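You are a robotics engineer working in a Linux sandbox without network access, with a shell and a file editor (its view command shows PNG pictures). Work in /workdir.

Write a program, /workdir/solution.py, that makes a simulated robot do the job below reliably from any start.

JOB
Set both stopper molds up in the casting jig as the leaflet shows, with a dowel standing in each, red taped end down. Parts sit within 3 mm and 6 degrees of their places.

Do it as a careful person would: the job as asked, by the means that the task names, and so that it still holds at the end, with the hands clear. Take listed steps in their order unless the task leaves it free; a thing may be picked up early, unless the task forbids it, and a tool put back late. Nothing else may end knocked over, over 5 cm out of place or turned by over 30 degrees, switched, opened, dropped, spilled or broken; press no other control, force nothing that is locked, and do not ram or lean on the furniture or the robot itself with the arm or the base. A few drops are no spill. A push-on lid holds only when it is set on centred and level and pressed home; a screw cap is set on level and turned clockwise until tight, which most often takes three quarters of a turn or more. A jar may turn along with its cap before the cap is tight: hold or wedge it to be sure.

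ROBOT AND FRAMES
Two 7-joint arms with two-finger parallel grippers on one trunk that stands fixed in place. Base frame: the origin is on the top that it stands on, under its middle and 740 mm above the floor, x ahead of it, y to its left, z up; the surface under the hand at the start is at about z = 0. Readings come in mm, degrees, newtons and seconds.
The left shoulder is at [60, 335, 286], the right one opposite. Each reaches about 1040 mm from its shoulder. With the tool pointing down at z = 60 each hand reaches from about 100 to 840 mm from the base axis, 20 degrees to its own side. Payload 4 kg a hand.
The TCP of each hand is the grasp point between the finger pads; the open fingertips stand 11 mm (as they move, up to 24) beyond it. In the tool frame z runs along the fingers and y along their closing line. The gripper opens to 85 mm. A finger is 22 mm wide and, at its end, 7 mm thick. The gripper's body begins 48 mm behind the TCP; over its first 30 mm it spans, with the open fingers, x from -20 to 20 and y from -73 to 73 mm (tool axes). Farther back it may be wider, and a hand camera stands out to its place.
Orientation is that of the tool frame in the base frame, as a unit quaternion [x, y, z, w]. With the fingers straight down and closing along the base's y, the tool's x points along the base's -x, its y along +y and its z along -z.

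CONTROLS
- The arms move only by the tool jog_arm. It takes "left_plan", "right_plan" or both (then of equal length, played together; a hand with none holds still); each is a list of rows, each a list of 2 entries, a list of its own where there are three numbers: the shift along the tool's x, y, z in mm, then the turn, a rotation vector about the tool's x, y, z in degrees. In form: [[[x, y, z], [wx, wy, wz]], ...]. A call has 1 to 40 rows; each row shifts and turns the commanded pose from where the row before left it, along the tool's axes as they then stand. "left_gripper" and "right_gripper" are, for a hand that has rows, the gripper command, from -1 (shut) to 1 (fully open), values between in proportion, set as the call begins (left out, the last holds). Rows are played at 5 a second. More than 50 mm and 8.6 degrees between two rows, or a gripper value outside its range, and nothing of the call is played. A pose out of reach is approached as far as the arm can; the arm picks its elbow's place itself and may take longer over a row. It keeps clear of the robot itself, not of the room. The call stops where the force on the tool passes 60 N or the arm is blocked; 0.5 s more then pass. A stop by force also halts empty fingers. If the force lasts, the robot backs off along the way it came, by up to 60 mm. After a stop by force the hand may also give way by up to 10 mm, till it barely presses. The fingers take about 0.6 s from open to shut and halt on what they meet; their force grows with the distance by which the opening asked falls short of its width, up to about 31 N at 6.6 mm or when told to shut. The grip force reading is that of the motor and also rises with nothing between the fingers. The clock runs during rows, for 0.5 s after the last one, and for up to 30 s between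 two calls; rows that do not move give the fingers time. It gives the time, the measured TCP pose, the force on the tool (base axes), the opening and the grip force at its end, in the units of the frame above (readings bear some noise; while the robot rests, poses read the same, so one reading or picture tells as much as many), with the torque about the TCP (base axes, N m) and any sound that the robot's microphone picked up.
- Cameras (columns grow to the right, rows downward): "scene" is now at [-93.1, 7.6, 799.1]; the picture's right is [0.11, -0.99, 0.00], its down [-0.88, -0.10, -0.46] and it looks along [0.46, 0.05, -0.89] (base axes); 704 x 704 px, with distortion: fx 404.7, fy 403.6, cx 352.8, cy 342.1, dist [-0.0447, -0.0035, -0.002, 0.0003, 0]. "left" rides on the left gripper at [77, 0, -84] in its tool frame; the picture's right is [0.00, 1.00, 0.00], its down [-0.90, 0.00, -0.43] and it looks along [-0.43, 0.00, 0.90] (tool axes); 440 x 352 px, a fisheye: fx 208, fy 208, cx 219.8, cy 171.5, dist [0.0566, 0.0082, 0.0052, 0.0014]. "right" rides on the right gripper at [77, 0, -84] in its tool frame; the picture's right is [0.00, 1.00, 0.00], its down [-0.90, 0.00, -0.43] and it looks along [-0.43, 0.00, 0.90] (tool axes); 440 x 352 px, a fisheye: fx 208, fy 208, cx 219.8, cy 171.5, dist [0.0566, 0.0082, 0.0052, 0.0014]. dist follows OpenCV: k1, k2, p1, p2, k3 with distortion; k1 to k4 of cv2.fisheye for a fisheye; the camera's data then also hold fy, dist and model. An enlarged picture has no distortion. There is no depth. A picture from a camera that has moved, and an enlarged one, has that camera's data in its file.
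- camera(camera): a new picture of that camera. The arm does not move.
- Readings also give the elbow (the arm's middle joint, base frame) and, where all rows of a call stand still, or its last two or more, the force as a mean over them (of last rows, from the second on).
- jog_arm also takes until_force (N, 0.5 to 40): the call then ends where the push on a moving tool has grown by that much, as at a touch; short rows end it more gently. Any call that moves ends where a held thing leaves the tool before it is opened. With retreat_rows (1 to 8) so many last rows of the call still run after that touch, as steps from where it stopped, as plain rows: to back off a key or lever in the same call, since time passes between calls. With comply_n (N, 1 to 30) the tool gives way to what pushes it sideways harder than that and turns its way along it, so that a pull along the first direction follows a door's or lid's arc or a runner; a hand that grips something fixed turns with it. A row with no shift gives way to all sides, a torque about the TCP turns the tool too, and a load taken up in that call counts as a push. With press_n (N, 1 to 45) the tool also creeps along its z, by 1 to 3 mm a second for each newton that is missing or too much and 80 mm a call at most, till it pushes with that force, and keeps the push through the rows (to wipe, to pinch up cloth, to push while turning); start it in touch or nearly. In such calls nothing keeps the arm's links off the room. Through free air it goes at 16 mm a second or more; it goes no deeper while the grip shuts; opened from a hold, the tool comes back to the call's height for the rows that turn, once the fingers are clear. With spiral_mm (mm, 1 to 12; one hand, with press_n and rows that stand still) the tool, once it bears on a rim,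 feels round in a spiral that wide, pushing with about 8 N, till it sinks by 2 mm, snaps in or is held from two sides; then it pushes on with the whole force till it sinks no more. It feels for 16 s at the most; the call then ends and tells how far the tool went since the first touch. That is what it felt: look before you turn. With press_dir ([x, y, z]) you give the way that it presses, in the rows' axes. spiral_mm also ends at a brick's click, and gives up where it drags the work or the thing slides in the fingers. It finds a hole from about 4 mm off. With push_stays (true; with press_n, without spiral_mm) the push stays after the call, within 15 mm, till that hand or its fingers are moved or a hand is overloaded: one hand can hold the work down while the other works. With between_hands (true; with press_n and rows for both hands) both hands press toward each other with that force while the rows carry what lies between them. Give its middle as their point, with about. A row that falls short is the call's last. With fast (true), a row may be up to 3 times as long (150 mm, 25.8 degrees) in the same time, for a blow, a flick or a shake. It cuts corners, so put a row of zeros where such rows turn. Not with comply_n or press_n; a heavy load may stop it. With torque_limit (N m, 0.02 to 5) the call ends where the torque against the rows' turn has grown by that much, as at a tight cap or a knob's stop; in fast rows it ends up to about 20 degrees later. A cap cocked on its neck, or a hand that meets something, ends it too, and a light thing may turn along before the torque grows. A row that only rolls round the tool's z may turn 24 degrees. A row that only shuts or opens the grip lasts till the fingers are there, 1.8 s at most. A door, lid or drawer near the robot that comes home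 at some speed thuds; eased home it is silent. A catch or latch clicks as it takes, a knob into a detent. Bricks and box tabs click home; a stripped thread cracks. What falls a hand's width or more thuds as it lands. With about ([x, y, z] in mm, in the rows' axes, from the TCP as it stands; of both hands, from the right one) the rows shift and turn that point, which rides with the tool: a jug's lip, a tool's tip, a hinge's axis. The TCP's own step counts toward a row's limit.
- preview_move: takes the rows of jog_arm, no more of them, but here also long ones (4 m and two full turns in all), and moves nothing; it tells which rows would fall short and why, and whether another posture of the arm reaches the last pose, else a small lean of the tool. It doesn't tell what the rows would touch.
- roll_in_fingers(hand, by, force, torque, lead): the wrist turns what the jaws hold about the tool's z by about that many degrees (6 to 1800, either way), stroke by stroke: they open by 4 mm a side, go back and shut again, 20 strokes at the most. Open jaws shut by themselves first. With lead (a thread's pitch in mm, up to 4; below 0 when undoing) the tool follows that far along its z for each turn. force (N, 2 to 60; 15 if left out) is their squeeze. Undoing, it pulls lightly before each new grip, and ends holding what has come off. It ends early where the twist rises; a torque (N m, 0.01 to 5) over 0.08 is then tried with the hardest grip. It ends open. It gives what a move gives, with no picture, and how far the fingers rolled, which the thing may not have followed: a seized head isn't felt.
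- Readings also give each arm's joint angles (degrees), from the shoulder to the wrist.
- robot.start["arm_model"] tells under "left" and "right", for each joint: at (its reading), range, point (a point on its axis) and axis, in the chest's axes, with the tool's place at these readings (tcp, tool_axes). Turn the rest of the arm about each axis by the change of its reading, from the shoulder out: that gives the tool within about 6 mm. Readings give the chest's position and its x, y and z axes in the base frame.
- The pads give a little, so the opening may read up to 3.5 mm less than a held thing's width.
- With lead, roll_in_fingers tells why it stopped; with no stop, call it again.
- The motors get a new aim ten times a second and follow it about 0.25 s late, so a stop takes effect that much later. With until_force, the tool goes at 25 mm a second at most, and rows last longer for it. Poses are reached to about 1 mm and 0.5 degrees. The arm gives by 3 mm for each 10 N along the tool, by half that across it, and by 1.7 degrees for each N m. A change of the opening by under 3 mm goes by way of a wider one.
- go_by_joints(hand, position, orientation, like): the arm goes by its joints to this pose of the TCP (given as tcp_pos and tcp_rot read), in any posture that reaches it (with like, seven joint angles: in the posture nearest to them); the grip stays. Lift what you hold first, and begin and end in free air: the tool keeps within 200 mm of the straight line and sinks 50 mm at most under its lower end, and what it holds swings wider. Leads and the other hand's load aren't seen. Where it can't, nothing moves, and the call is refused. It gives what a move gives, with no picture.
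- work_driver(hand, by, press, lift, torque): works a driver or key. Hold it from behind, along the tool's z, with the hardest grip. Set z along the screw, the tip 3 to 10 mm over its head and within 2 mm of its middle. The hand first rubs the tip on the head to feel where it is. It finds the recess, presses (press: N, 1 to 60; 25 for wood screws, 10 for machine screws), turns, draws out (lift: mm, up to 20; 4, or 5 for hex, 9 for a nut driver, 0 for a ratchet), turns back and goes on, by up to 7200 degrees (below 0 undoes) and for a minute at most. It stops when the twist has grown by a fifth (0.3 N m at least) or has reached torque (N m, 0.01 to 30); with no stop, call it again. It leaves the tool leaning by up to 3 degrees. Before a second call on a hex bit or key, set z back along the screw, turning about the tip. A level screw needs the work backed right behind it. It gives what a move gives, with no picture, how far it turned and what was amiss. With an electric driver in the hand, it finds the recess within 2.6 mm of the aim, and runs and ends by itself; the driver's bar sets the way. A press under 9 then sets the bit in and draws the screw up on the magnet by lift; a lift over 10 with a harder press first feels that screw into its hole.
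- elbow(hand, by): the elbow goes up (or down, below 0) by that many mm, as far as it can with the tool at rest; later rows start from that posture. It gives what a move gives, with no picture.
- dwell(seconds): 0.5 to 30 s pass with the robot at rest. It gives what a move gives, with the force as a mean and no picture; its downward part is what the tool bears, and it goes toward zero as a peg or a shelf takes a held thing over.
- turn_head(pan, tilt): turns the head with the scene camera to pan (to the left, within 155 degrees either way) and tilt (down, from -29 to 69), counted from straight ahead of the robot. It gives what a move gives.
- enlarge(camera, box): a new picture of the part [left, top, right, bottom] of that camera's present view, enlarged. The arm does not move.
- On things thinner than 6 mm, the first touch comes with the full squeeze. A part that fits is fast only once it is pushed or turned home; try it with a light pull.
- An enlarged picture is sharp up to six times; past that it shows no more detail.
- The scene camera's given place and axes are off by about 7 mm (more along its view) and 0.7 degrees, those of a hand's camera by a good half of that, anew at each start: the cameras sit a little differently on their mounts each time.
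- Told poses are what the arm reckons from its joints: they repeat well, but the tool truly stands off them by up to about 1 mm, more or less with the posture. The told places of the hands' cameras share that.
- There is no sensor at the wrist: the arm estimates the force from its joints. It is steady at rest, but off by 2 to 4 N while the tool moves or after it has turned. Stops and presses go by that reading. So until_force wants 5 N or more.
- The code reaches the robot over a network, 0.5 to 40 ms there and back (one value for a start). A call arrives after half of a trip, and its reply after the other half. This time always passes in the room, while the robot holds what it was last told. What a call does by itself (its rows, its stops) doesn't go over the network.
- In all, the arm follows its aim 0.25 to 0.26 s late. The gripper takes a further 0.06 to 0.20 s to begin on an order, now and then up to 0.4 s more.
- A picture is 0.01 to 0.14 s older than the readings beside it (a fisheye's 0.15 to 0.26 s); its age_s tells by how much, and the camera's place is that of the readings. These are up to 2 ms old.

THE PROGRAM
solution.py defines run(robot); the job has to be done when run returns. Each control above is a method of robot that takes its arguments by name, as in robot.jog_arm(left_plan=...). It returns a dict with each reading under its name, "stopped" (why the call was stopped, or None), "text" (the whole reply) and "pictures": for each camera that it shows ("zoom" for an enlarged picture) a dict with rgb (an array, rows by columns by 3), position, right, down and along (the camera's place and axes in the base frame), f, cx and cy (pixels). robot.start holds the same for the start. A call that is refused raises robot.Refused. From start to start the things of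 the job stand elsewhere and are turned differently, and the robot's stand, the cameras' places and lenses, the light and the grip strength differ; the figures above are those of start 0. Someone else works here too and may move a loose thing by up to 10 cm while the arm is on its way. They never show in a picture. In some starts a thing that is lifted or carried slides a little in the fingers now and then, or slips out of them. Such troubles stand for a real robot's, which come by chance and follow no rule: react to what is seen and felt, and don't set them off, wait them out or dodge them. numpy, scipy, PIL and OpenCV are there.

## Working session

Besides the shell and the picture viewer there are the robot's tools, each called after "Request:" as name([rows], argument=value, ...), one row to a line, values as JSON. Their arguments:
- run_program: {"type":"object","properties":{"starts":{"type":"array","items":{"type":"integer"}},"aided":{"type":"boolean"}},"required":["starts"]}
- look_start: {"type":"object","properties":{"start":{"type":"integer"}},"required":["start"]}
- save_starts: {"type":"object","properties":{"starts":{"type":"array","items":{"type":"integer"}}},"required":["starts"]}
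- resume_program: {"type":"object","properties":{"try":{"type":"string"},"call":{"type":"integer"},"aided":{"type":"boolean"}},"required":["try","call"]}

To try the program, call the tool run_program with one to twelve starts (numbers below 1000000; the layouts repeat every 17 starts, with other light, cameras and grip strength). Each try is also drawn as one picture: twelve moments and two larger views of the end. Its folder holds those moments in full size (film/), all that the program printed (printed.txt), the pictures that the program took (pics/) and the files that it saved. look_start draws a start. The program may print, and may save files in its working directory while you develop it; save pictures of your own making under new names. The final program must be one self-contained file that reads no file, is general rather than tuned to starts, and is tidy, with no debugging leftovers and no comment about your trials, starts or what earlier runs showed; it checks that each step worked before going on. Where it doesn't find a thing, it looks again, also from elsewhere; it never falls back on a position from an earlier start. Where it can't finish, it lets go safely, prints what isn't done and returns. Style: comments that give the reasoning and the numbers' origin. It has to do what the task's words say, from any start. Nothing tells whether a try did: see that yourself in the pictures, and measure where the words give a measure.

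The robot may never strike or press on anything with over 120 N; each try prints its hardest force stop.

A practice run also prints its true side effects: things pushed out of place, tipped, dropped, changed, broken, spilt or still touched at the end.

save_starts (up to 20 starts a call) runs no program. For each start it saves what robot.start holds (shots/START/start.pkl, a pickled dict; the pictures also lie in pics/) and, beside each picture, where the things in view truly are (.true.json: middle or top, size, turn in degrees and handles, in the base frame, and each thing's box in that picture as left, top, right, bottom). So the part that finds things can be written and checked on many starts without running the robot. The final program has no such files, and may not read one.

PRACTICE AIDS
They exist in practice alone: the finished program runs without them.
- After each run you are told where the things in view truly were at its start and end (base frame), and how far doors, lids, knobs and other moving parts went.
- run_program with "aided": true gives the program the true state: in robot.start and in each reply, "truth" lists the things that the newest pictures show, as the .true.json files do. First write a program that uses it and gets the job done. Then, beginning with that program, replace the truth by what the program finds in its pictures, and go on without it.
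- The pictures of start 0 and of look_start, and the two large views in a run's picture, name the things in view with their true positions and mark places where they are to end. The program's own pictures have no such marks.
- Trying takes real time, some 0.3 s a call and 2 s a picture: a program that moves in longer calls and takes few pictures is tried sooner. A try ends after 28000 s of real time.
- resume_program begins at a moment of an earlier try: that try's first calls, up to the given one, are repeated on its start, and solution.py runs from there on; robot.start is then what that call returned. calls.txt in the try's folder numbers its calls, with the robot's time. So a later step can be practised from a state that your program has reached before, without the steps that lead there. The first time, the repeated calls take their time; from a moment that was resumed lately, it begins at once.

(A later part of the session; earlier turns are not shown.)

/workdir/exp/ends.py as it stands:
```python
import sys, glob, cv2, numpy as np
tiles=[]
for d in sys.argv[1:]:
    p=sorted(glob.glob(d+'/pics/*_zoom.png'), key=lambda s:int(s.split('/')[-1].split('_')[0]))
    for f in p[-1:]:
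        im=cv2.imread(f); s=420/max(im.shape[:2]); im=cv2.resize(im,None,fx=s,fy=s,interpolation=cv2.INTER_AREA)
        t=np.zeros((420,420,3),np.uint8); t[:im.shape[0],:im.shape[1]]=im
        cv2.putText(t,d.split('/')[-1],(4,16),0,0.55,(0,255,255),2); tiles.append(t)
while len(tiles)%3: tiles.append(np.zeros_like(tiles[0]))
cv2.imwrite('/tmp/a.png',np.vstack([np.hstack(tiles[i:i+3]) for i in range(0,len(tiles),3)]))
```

Request:
run_program(starts=[120,121,122,123,124,125,126,127,128,129,130])

```text
start 120: the program ran to its end; ended at 570 s after 410 calls; force stops 0; side effects: none; picture: runs/044_start120/film.png
truly, at the start (base frame, mm): mold half middle [98.0, 52.0, 23.0], turned -43.0 degrees; mold half middle [379.0, 146.0, 23.0], turned 118.0 degrees; mold half middle [270.0, 172.0, 23.0], turned 162.0 degrees; mold half middle [432.0, -63.0, 23.0], turned 59.0 degrees; mold collar middle [443.0, 236.0, 10.0], turned 1.0 degrees; upright middle [118.0, -79.0, 62.0], turned -22.0 degrees; taped dowel middle [300.0, -235.0, 89.0], turned -90.0 degrees; upright middle [382.0, -136.0, 62.0], turned 148.0 degrees; taped dowel middle [300.0, -315.0, 89.0], turned -90.0 degrees; bridge bar middle [171.0, 21.0, 10.0], turned -92.0 degrees; leaflet middle [567.0, -64.0, 133.0], turned -90.0 degrees; brass post middle [342.0, -440.0, 93.0], turned -90.0 degrees; long stem middle [342.0, -480.0, 55.0], turned -90.0 degrees; short stem middle [298.0, -460.0, 35.0], turned -90.0 degrees; long stem middle [342.0, -520.0, 55.0], turned -90.0 degrees; brass post middle [342.0, -560.0, 93.0], turned -90.0 degrees
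truly, at the end (base frame, mm): mold half middle [296.0, 28.0, 33.0], turned 90.0 degrees; mold half middle [296.0, -68.0, 33.0], turned 90.0 degrees; mold half middle [274.0, 28.0, 33.0], turned -90.0 degrees; mold half middle [274.0, -68.0, 33.0], turned -90.0 degrees; mold collar middle [285.0, -21.0, 34.0], turned -90.0 degrees; upright middle [285.0, 98.0, 72.0], turned 90.0 degrees; taped dowel middle [285.0, 28.0, 107.0], turned -91.0 degrees; upright middle [285.0, -138.0, 72.0], turned -90.0 degrees; taped dowel middle [286.0, -67.0, 107.0], turned -91.0 degrees; bridge bar middle [285.0, -19.0, 120.0], turned 90.0 degrees; raindrop middle [193.0, -674.0, 18.0], turned -90.0 degrees; walnut base middle [285.0, -760.0, 13.0], turned -90.0 degrees; red scrap tray middle [280.0, 730.0, 13.0], turned -90.0 degrees; raindrop middle [193.0, -618.0, 18.0], turned -90.0 degrees; brass post middle [342.0, -560.0, 93.0], turned -90.0 degrees; amber pane middle [420.0, 745.0, 52.0], turned -90.0 degrees
All ten parts are seen at their places.

start 121: the program ran to its end; ended at 547 s after 386 calls; force stops 0; side effects: none; picture: runs/044_start121/film.png
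truly, at the start (base frame, mm): mold half middle [135.0, 218.0, 23.0], turned -25.0 degrees; mold half middle [149.0, -26.0, 23.0], turned -81.0 degrees; mold half middle [453.0, 256.0, 23.0], turned 113.0 degrees; mold half middle [282.0, 401.0, 23.0], turned 56.0 degrees; mold collar middle [349.0, 241.0, 10.0], turned 105.0 degrees; upright middle [466.0, -62.0, 62.0], turned 141.0 degrees; taped dowel middle [350.0, -235.0, 89.0], turned -90.0 degrees; upright middle [209.0, -373.0, 62.0], turned -18.0 degrees; taped dowel middle [350.0, -315.0, 89.0], turned -90.0 degrees; bridge bar middle [240.0, -25.0, 10.0], turned -85.0 degrees; leaflet middle [608.0, -53.0, 133.0], turned -89.0 degrees; brass post middle [392.0, -440.0, 93.0], turned -90.0 degrees; long stem middle [392.0, -480.0, 55.0], turned -90.0 degrees; short stem middle [348.0, -460.0, 35.0], turned -90.0 degrees; short stem middle [348.0, -500.0, 35.0], turned -90.0 degrees; long stem middle [392.0, -520.0, 55.0], turned -90.0 degrees
truly, at the end (base frame, mm): mold half middle [346.0, -68.0, 33.0], turned 90.0 degrees; mold half middle [324.0, -68.0, 33.0], turned -90.0 degrees; mold half middle [324.0, 28.0, 33.0], turned -90.0 degrees; mold half middle [346.0, 28.0, 33.0], turned 90.0 degrees; mold collar middle [335.0, -20.0, 34.0], turned -90.0 degrees; upright middle [335.0, 98.0, 72.0], turned -90.0 degrees; taped dowel middle [335.0, 28.0, 107.0], turned -90.0 degrees; upright middle [335.0, -138.0, 72.0], turned 90.0 degrees; taped dowel middle [335.0, -68.0, 107.0], turned -90.0 degrees; bridge bar middle [335.0, -20.0, 120.0], turned 90.0 degrees; raindrop middle [243.0, -674.0, 18.0], turned -90.0 degrees; walnut base middle [335.0, -760.0, 13.0], turned -90.0 degrees; raindrop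 middle [243.0, -618.0, 18.0], turned -90.0 degrees; red scrap tray middle [330.0, 730.0, 13.0], turned -90.0 degrees; brass post middle [392.0, -560.0, 93.0], turned -90.0 degrees; amber pane middle [415.0, 928.0, 56.0], turned 0.0 degrees
All ten parts are seen at their places.

start 122: the program ran to its end; ended at 615 s after 418 calls; force stops 0; side effects: none; picture: runs/044_start122/film.png
truly, at the start (base frame, mm): mold half middle [242.0, 258.0, 23.0], turned 17.0 degrees; mold half middle [489.0, 331.0, 23.0], turned 32.0 degrees; mold half middle [257.0, 125.0, 23.0], turned -70.0 degrees; mold half middle [208.0, 405.0, 23.0], turned -31.0 degrees; mold collar middle [366.0, 270.0, 10.0], turned -113.0 degrees; upright middle [427.0, -16.0, 62.0], turned 91.0 degrees; taped dowel middle [350.0, -235.0, 89.0], turned -90.0 degrees; upright middle [480.0, -294.0, 62.0], turned -140.0 degrees; taped dowel middle [350.0, -315.0, 89.0], turned -90.0 degrees; bridge bar middle [165.0, -49.0, 10.0], turned 83.0 degrees; leaflet middle [581.0, 24.0, 133.0], turned -92.0 degrees; brass post middle [392.0, -440.0, 93.0], turned -90.0 degrees; long stem middle [392.0, -480.0, 55.0], turned -90.0 degrees; short stem middle [348.0, -460.0, 35.0], turned -90.0 degrees
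truly, at the end (base frame, mm): mold half middle [324.0, -68.0, 33.0], turned -90.0 degrees; mold half middle [324.0, 28.0, 33.0], turned -89.0 degrees; mold half middle [346.0, -68.0, 33.0], turned 90.0 degrees; mold half middle [346.0, 28.0, 33.0], turned 91.0 degrees; mold collar middle [335.0, -20.0, 34.0], turned 91.0 degrees; upright middle [335.0, 98.0, 72.0], turned -90.0 degrees; taped dowel middle [334.0, 27.0, 107.0], turned -89.0 degrees; upright middle [335.0, -138.0, 72.0], turned 90.0 degrees; taped dowel middle [334.0, -69.0, 107.0], turned -90.0 degrees; bridge bar middle [335.0, -20.0, 120.0], turned -90.0 degrees; raindrop middle [243.0, -674.0, 18.0], turned -90.0 degrees; walnut base middle [335.0, -760.0, 13.0], turned -90.0 degrees; raindrop middle [243.0, -618.0, 18.0], turned -90.0 degrees; lantern roof middle [415.0, 980.0, 138.0], turned -90.0 degrees; red scrap tray middle [330.0, 730.0, 13.0], turned -90.0 degrees; thumb nut middle [467.0, 928.0, 131.0], turned -90.0 degrees
All ten parts are seen at their places.

start 123: the program ran to its end; ended at 813 s after 585 calls; force stops 0; side effects: none; picture: runs/044_start123/film.png
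truly, at the start (base frame, mm): mold half middle [255.0, 271.0, 23.0], turned -119.0 degrees; mold half middle [185.0, 97.0, 23.0], turned -12.0 degrees; mold half middle [412.0, 30.0, 23.0], turned -155.0 degrees; mold half middle [399.0, 382.0, 23.0], turned 168.0 degrees; mold collar middle [400.0, 268.0, 10.0], turned -137.0 degrees; upright middle [267.0, -322.0, 62.0], turned -63.0 degrees; taped dowel middle [350.0, -235.0, 89.0], turned -90.0 degrees; upright middle [445.0, -105.0, 62.0], turned 99.0 degrees; taped dowel middle [350.0, -315.0, 89.0], turned -90.0 degrees; bridge bar middle [151.0, -152.0, 10.0], turned 53.0 degrees; leaflet middle [616.0, -1.0, 133.0], turned -92.0 degrees; brass post middle [392.0, -440.0, 93.0], turned -90.0 degrees; long stem middle [392.0, -480.0, 55.0], turned -90.0 degrees; short stem middle [348.0, -460.0, 35.0], turned -90.0 degrees; long stem middle [392.0, -520.0, 55.0], turned -90.0 degrees; short stem middle [348.0, -500.0, 35.0], turned -90.0 degrees
truly, at the end (base frame, mm): mold half middle [346.0, -68.0, 33.0], turned 90.0 degrees; mold half middle [324.0, 28.0, 33.0], turned -90.0 degrees; mold half middle [346.0, 28.0, 33.0], turned 90.0 degrees; mold half middle [325.0, -68.0, 33.0], turned -90.0 degrees; mold collar middle [336.0, -20.0, 34.0], turned 90.0 degrees; upright middle [335.0, -138.0, 72.0], turned 90.0 degrees; taped dowel middle [335.0, 27.0, 107.0], turned -102.0 degrees; upright middle [335.0, 98.0, 72.0], turned -90.0 degrees; taped dowel middle [334.0, -68.0, 107.0], turned -93.0 degrees; bridge bar middle [335.0, -20.0, 120.0], turned -90.0 degrees; raindrop middle [243.0, -674.0, 18.0], turned -90.0 degrees; walnut base middle [335.0, -760.0, 13.0], turned -90.0 degrees; raindrop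 middle [243.0, -618.0, 18.0], turned -90.0 degrees; red scrap tray middle [330.0, 730.0, 13.0], turned -90.0 degrees; brass post middle [392.0, -560.0, 93.0], turned -90.0 degrees; raindrop middle [243.0, -562.0, 18.0], turned -90.0 degrees
collar: the part left the fingers
collar: the part left the fingers
right upright: the part left the fingers
All ten parts are seen at their places.

start 124: the program ran to its end; ended at 639 s after 420 calls; force stops 0; side effects: none; picture: runs/044_start124/film.png
truly, at the start (base frame, mm): mold half middle [69.0, 185.0, 23.0], turned -75.0 degrees; mold half middle [100.0, 64.0, 23.0], turned 40.0 degrees; mold half middle [315.0, 205.0, 23.0], turned -95.0 degrees; mold half middle [167.0, 314.0, 23.0], turned 127.0 degrees; mold collar middle [443.0, 409.0, 10.0], turned 142.0 degrees; upright middle [410.0, -296.0, 62.0], turned -96.0 degrees; taped dowel middle [250.0, -135.0, 89.0], turned -90.0 degrees; upright middle [447.0, -217.0, 62.0], turned 112.0 degrees; taped dowel middle [250.0, -215.0, 89.0], turned -90.0 degrees; bridge bar middle [370.0, 61.0, 10.0], turned -89.0 degrees; leaflet middle [516.0, 57.0, 133.0], turned -91.0 degrees; brass post middle [292.0, -340.0, 93.0], turned -90.0 degrees
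truly, at the end (base frame, mm): mold half middle [224.0, 32.0, 33.0], turned -90.0 degrees; mold half middle [246.0, 32.0, 33.0], turned 90.0 degrees; mold half middle [224.0, 128.0, 33.0], turned -90.0 degrees; mold half middle [246.0, 128.0, 33.0], turned 90.0 degrees; mold collar middle [234.0, 80.0, 34.0], turned -90.0 degrees; upright middle [235.0, -38.0, 72.0], turned 90.0 degrees; taped dowel middle [234.0, 128.0, 107.0], turned -91.0 degrees; upright middle [235.0, 198.0, 72.0], turned -90.0 degrees; taped dowel middle [235.0, 32.0, 107.0], turned -90.0 degrees; bridge bar middle [235.0, 80.0, 120.0], turned 90.0 degrees; red scrap tray middle [230.0, 830.0, 13.0], turned -90.0 degrees; walnut base middle [235.0, -660.0, 13.0], turned -90.0 degrees; amber pane middle [370.0, 845.0, 52.0], turned -90.0 degrees; raindrop middle [143.0, -574.0, 18.0], turned -90.0 degrees; amber pane middle [315.0, 1028.0, 56.0], turned 0.0 degrees
All ten parts are seen at their places.

start 125: the program ran to its end; ended at 586 s after 399 calls; force stops 0; side effects: none; picture: runs/044_start125/film.png
truly, at the start (base frame, mm): mold half middle [211.0, 139.0, 23.0], turned -6.0 degrees; mold half middle [94.0, 208.0, 23.0], turned 26.0 degrees; mold half middle [444.0, 68.0, 23.0], turned -74.0 degrees; mold half middle [302.0, 183.0, 23.0], turned -118.0 degrees; mold collar middle [424.0, 264.0, 10.0], turned -64.0 degrees; upright middle [240.0, -297.0, 62.0], turned 99.0 degrees; taped dowel middle [350.0, -235.0, 89.0], turned -90.0 degrees; upright middle [530.0, -275.0, 62.0], turned -41.0 degrees; taped dowel middle [350.0, -315.0, 89.0], turned -90.0 degrees; bridge bar middle [168.0, -45.0, 10.0], turned -124.0 degrees; leaflet middle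 [603.0, 51.0, 133.0], turned -92.0 degrees; brass post middle [392.0, -440.0, 93.0], turned -90.0 degrees; long stem middle [392.0, -480.0, 55.0], turned -90.0 degrees; short stem middle [348.0, -460.0, 35.0], turned -90.0 degrees
truly, at the end (base frame, mm): mold half middle [324.0, 28.0, 33.0], turned -90.0 degrees; mold half middle [346.0, 28.0, 33.0], turned 90.0 degrees; mold half middle [324.0, -68.0, 33.0], turned -90.0 degrees; mold half middle [346.0, -68.0, 33.0], turned 90.0 degrees; mold collar middle [335.0, -21.0, 34.0], turned 90.0 degrees; upright middle [335.0, -138.0, 72.0], turned -90.0 degrees; taped dowel middle [335.0, 28.0, 107.0], turned -90.0 degrees; upright middle [335.0, 98.0, 72.0], turned 90.0 degrees; taped dowel middle [335.0, -69.0, 107.0], turned -90.0 degrees; bridge bar middle [335.0, -21.0, 120.0], turned 90.0 degrees; raindrop middle [243.0, -674.0, 18.0], turned -90.0 degrees; walnut base middle [335.0, -760.0, 13.0], turned -90.0 degrees; raindrop middle [243.0, -618.0, 18.0], turned -90.0 degrees; red scrap tray middle [330.0, 730.0, 13.0], turned -90.0 degrees; brass post middle [392.0, -560.0, 93.0], turned -90.0 degrees; raindrop middle [243.0, -562.0, 18.0], turned -90.0 degrees
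All ten parts are seen at their places.

start 126: the program ran to its end; ended at 729 s after 474 calls; force stops 0; side effects: none; picture: runs/044_start126/film.png
truly, at the start (base frame, mm): mold half middle [212.0, 200.0, 23.0], turned 21.0 degrees; mold half middle [174.0, 111.0, 23.0], turned -85.0 degrees; mold half middle [455.0, 160.0, 23.0], turned 83.0 degrees; mold half middle [398.0, 111.0, 23.0], turned 94.0 degrees; mold collar middle [424.0, 334.0, 10.0], turned -110.0 degrees; upright middle [229.0, -181.0, 62.0], turned 23.0 degrees; taped dowel middle [350.0, -235.0, 89.0], turned -90.0 degrees; upright middle [478.0, -302.0, 62.0], turned 32.0 degrees; taped dowel middle [350.0, -315.0, 89.0], turned -90.0 degrees; bridge bar middle [151.0, -138.0, 10.0], turned 102.0 degrees; leaflet middle [620.0, 4.0, 133.0], turned -89.0 degrees; brass post middle [392.0, -440.0, 93.0], turned -90.0 degrees; long stem middle [392.0, -480.0, 55.0], turned -90.0 degrees; short stem middle [348.0, -460.0, 35.0], turned -90.0 degrees; long stem middle [392.0, -520.0, 55.0], turned -90.0 degrees; short stem middle [348.0, -500.0, 35.0], turned -90.0 degrees
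truly, at the end (base frame, mm): mold half middle [323.0, -68.0, 33.0], turned -90.0 degrees; mold half middle [345.0, -68.0, 33.0], turned 90.0 degrees; mold half middle [323.0, 28.0, 33.0], turned -90.0 degrees; mold half middle [345.0, 28.0, 33.0], turned 90.0 degrees; mold collar middle [334.0, -21.0, 34.0], turned 90.0 degrees; upright middle [335.0, 98.0, 72.0], turned 90.0 degrees; taped dowel middle [335.0, 28.0, 107.0], turned -76.0 degrees; upright middle [335.0, -138.0, 72.0], turned -90.0 degrees; taped dowel middle [334.0, -68.0, 107.0], turned -90.0 degrees; bridge bar middle [335.0, -20.0, 120.0], turned -90.0 degrees; raindrop middle [243.0, -674.0, 18.0], turned -90.0 degrees; walnut base middle [335.0, -760.0, 13.0], turned -90.0 degrees; raindrop middle [243.0, -618.0, 18.0], turned -90.0 degrees; lantern roof middle [415.0, 980.0, 138.0], turned -90.0 degrees; red scrap tray middle [330.0, 730.0, 13.0], turned -90.0 degrees; lantern frame middle [415.0, 980.0, 107.0], turned -90.0 degrees
collar: the part is not where the hand expected it
collar: the part left the fingers
All ten parts are seen at their places.

start 127: the program ran to its end; ended at 732 s after 580 calls; force stops 0; side effects: none; picture: runs/044_start127/film.png
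truly, at the start (base frame, mm): mold half middle [412.0, 158.0, 23.0], turned 104.0 degrees; mold half middle [269.0, 174.0, 23.0], turned -37.0 degrees; mold half middle [116.0, 32.0, 23.0], turned 59.0 degrees; mold half middle [160.0, 280.0, 23.0], turned 178.0 degrees; mold collar middle [289.0, 352.0, 10.0], turned -11.0 degrees; upright middle [151.0, -153.0, 62.0], turned -61.0 degrees; taped dowel middle [300.0, -235.0, 89.0], turned -90.0 degrees; upright middle [129.0, -265.0, 62.0], turned 6.0 degrees; taped dowel middle [300.0, -315.0, 89.0], turned -90.0 degrees; bridge bar middle [178.0, 30.0, 10.0], turned 88.0 degrees; leaflet middle [519.0, -130.0, 133.0], turned -91.0 degrees; brass post middle [342.0, -440.0, 93.0], turned -90.0 degrees; long stem middle [342.0, -480.0, 55.0], turned -90.0 degrees; short stem middle [298.0, -460.0, 35.0], turned -90.0 degrees; long stem middle [342.0, -520.0, 55.0], turned -90.0 degrees
truly, at the end (base frame, mm): mold half middle [274.0, 28.0, 33.0], turned -90.0 degrees; mold half middle [296.0, -68.0, 33.0], turned 90.0 degrees; mold half middle [296.0, 28.0, 33.0], turned 90.0 degrees; mold half middle [274.0, -68.0, 33.0], turned -90.0 degrees; mold collar middle [285.0, -20.0, 34.0], turned 90.0 degrees; upright middle [285.0, 98.0, 72.0], turned 90.0 degrees; taped dowel middle [285.0, 28.0, 107.0], turned -91.0 degrees; upright middle [285.0, -138.0, 72.0], turned 90.0 degrees; taped dowel middle [285.0, -68.0, 107.0], turned -90.0 degrees; bridge bar middle [285.0, -19.0, 120.0], turned -90.0 degrees; raindrop middle [193.0, -674.0, 18.0], turned -90.0 degrees; walnut base middle [285.0, -760.0, 13.0], turned -90.0 degrees; red scrap tray middle [280.0, 730.0, 13.0], turned -90.0 degrees; raindrop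 middle [193.0, -618.0, 18.0], turned -90.0 degrees; brass post middle [342.0, -560.0, 93.0], turned -90.0 degrees; amber pane middle [420.0, 745.0, 52.0], turned -90.0 degrees
left rear mold half: the part left the fingers
All ten parts are seen at their places.

start 128: the program ran to its end; ended at 635 s after 431 calls; force stops 0; side effects: none; picture: runs/044_start128/film.png
truly, at the start (base frame, mm): mold half middle [168.0, 152.0, 23.0], turned 147.0 degrees; mold half middle [353.0, 415.0, 23.0], turned -103.0 degrees; mold half middle [89.0, 198.0, 23.0], turned 169.0 degrees; mold half middle [427.0, 108.0, 23.0], turned -49.0 degrees; mold collar middle [246.0, 307.0, 10.0], turned -9.0 degrees; upright middle [423.0, 14.0, 62.0], turned -106.0 degrees; taped dowel middle [300.0, -185.0, 89.0], turned -90.0 degrees; upright middle [400.0, -77.0, 62.0], turned 56.0 degrees; taped dowel middle [300.0, -265.0, 89.0], turned -90.0 degrees; bridge bar middle [121.0, -97.0, 10.0], turned -86.0 degrees; leaflet middle [569.0, -1.0, 133.0], turned -89.0 degrees; brass post middle [342.0, -390.0, 93.0], turned -90.0 degrees; long stem middle [342.0, -430.0, 55.0], turned -90.0 degrees; short stem middle [298.0, -410.0, 35.0], turned -90.0 degrees
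truly, at the end (base frame, mm): mold half middle [274.0, -18.0, 33.0], turned -90.0 degrees; mold half middle [296.0, -18.0, 33.0], turned 90.0 degrees; mold half middle [296.0, 78.0, 33.0], turned 90.0 degrees; mold half middle [274.0, 78.0, 33.0], turned -90.0 degrees; mold collar middle [285.0, 30.0, 34.0], turned 90.0 degrees; upright middle [285.0, -88.0, 72.0], turned 89.0 degrees; taped dowel middle [284.0, 79.0, 107.0], turned -90.0 degrees; upright middle [285.0, 148.0, 72.0], turned -90.0 degrees; taped dowel middle [284.0, -18.0, 107.0], turned -90.0 degrees; bridge bar middle [285.0, 30.0, 120.0], turned -90.0 degrees; red scrap tray middle [280.0, 780.0, 13.0], turned -90.0 degrees; walnut base middle [285.0, -710.0, 13.0], turned -90.0 degrees; raindrop middle [193.0, -624.0, 18.0], turned -90.0 degrees; amber pane middle [420.0, 795.0, 52.0], turned -90.0 degrees; amber pane middle [365.0, 978.0, 56.0], turned 0.0 degrees; raindrop middle [193.0, -568.0, 18.0], turned -90.0 degrees
bridge bar: the part left the fingers
All ten parts are seen at their places.

start 129: the program ran to its end; ended at 556 s after 393 calls; force stops 0; side effects: none; picture: runs/044_start129/film.png
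truly, at the start (base frame, mm): mold half middle [212.0, 358.0, 23.0], turned 47.0 degrees; mold half middle [251.0, 269.0, 23.0], turned -120.0 degrees; mold half middle [399.0, 117.0, 23.0], turned 85.0 degrees; mold half middle [75.0, 82.0, 23.0], turned 3.0 degrees; mold collar middle [390.0, 267.0, 10.0], turned -178.0 degrees; upright middle [441.0, -64.0, 62.0], turned 159.0 degrees; taped dowel middle [350.0, -235.0, 89.0], turned -90.0 degrees; upright middle [147.0, 4.0, 62.0], turned 70.0 degrees; taped dowel middle [350.0, -315.0, 89.0], turned -90.0 degrees; bridge bar middle [238.0, -50.0, 10.0], turned -91.0 degrees; leaflet middle [608.0, 13.0, 133.0], turned -90.0 degrees; brass post middle [392.0, -440.0, 93.0], turned -90.0 degrees; long stem middle [392.0, -480.0, 55.0], turned -90.0 degrees; short stem middle [348.0, -460.0, 35.0], turned -90.0 degrees; long stem middle [392.0, -520.0, 55.0], turned -90.0 degrees; short stem middle [348.0, -500.0, 35.0], turned -90.0 degrees
truly, at the end (base frame, mm): mold half middle [346.0, -68.0, 33.0], turned 90.0 degrees; mold half middle [324.0, 28.0, 33.0], turned -90.0 degrees; mold half middle [346.0, 28.0, 33.0], turned 90.0 degrees; mold half middle [324.0, -68.0, 33.0], turned -90.0 degrees; mold collar middle [335.0, -20.0, 34.0], turned 90.0 degrees; upright middle [335.0, -138.0, 72.0], turned -90.0 degrees; taped dowel middle [334.0, 29.0, 107.0], turned -90.0 degrees; upright middle [335.0, 98.0, 72.0], turned -90.0 degrees; taped dowel middle [335.0, -68.0, 107.0], turned -89.0 degrees; bridge bar middle [334.0, -19.0, 120.0], turned -90.0 degrees; raindrop middle [243.0, -674.0, 18.0], turned -90.0 degrees; walnut base middle [335.0, -760.0, 13.0], turned -90.0 degrees; raindrop middle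 [243.0, -618.0, 18.0], turned -90.0 degrees; lantern roof middle [415.0, 980.0, 138.0], turned -90.0 degrees; red scrap tray middle [330.0, 730.0, 13.0], turned -90.0 degrees; thumb nut middle [467.0, 928.0, 131.0], turned -90.0 degrees
All ten parts are seen at their places.

start 130: the program ran to its end; ended at 681 s after 446 calls; force stops 0; side effects: none; picture: runs/044_start130/film.png
truly, at the start (base frame, mm): mold half middle [347.0, 368.0, 23.0], turned -58.0 degrees; mold half middle [459.0, 123.0, 23.0], turned 3.0 degrees; mold half middle [451.0, 449.0, 23.0], turned -88.0 degrees; mold half middle [450.0, 346.0, 23.0], turned -98.0 degrees; mold collar middle [186.0, 338.0, 10.0], turned 96.0 degrees; upright middle [423.0, 32.0, 62.0], turned -36.0 degrees; taped dowel middle [350.0, -135.0, 89.0], turned -90.0 degrees; upright middle [222.0, -135.0, 62.0], turned -6.0 degrees; taped dowel middle [350.0, -215.0, 89.0], turned -90.0 degrees; bridge bar middle [212.0, 34.0, 10.0], turned 85.0 degrees; leaflet middle [607.0, 105.0, 133.0], turned -93.0 degrees; brass post middle [392.0, -340.0, 93.0], turned -90.0 degrees
truly, at the end (base frame, mm): mold half middle [345.0, 32.0, 33.0], turned 90.0 degrees; mold half middle [345.0, 128.0, 33.0], turned 90.0 degrees; mold half middle [323.0, 32.0, 33.0], turned -90.0 degrees; mold half middle [323.0, 128.0, 33.0], turned -90.0 degrees; mold collar middle [334.0, 80.0, 34.0], turned 90.0 degrees; upright middle [335.0, 198.0, 72.0], turned 90.0 degrees; taped dowel middle [335.0, 128.0, 107.0], turned -90.0 degrees; upright middle [335.0, -38.0, 72.0], turned 90.0 degrees; taped dowel middle [335.0, 32.0, 107.0], turned -90.0 degrees; bridge bar middle [335.0, 80.0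, 120.0], turned -90.0 degrees; red scrap tray middle [330.0, 830.0, 13.0], turned -90.0 degrees; walnut base middle [335.0, -660.0, 13.0], turned -90.0 degrees; raindrop middle [243.0, -574.0, 18.0], turned -90.0 degrees
collar: the part is not where the hand expected it
collar: the part is not where the hand expected it
All ten parts are seen at their places.
```

```bash
cd /workdir && ls runs/044_start120 && python exp/ends.py runs/044_start* && grep -il "leant\|blocked" runs/04[34]_start*/calls.txt; head -5 runs/044_start123/calls.txt; for d in runs/04[34]_start*; do echo $d $(grep -c "left the fingers" $d/printed.txt) $(grep -c "has slid" $d/printed.txt) $(grep -c "not where" $d/printed.txt) $(tail -1 $d/printed.txt); done
```

```text
calls.txt
film
film.png
pics
printed.txt
solution.py
1 1.7 s jog_arm
2 2.6 s jog_arm
3 6.3 s go_by_joints
4 7.6 s jog_arm
5 8.3 s jog_arm
runs/043_start114 0 0 0 All ten parts are seen at their places.
runs/043_start115 2 1 1 All ten parts are seen at their places.
runs/043_start116 1 0 0 All ten parts are seen at their places.
runs/043_start117 0 0 1 All ten parts are seen at their places.
runs/043_start118 0 0 0 All ten parts are seen at their places.
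runs/043_start119 0 1 0 All ten parts are seen at their places.
runs/044_start120 0 0 0 All ten parts are seen at their places.
runs/044_start121 0 0 0 All ten parts are seen at their places.
runs/044_start122 0 0 0 All ten parts are seen at their places.
runs/044_start123 3 0 0 All ten parts are seen at their places.
runs/044_start124 0 0 0 All ten parts are seen at their places.
runs/044_start125 0 0 0 All ten parts are seen at their places.
runs/044_start126 1 0 1 All ten parts are seen at their places.
runs/044_start127 1 0 0 All ten parts are seen at their places.
runs/044_start128 1 0 0 All ten parts are seen at their places.
runs/044_start129 0 0 0 All ten parts are seen at their places.
runs/044_start130 0 0 2 All ten parts are seen at their places.
```

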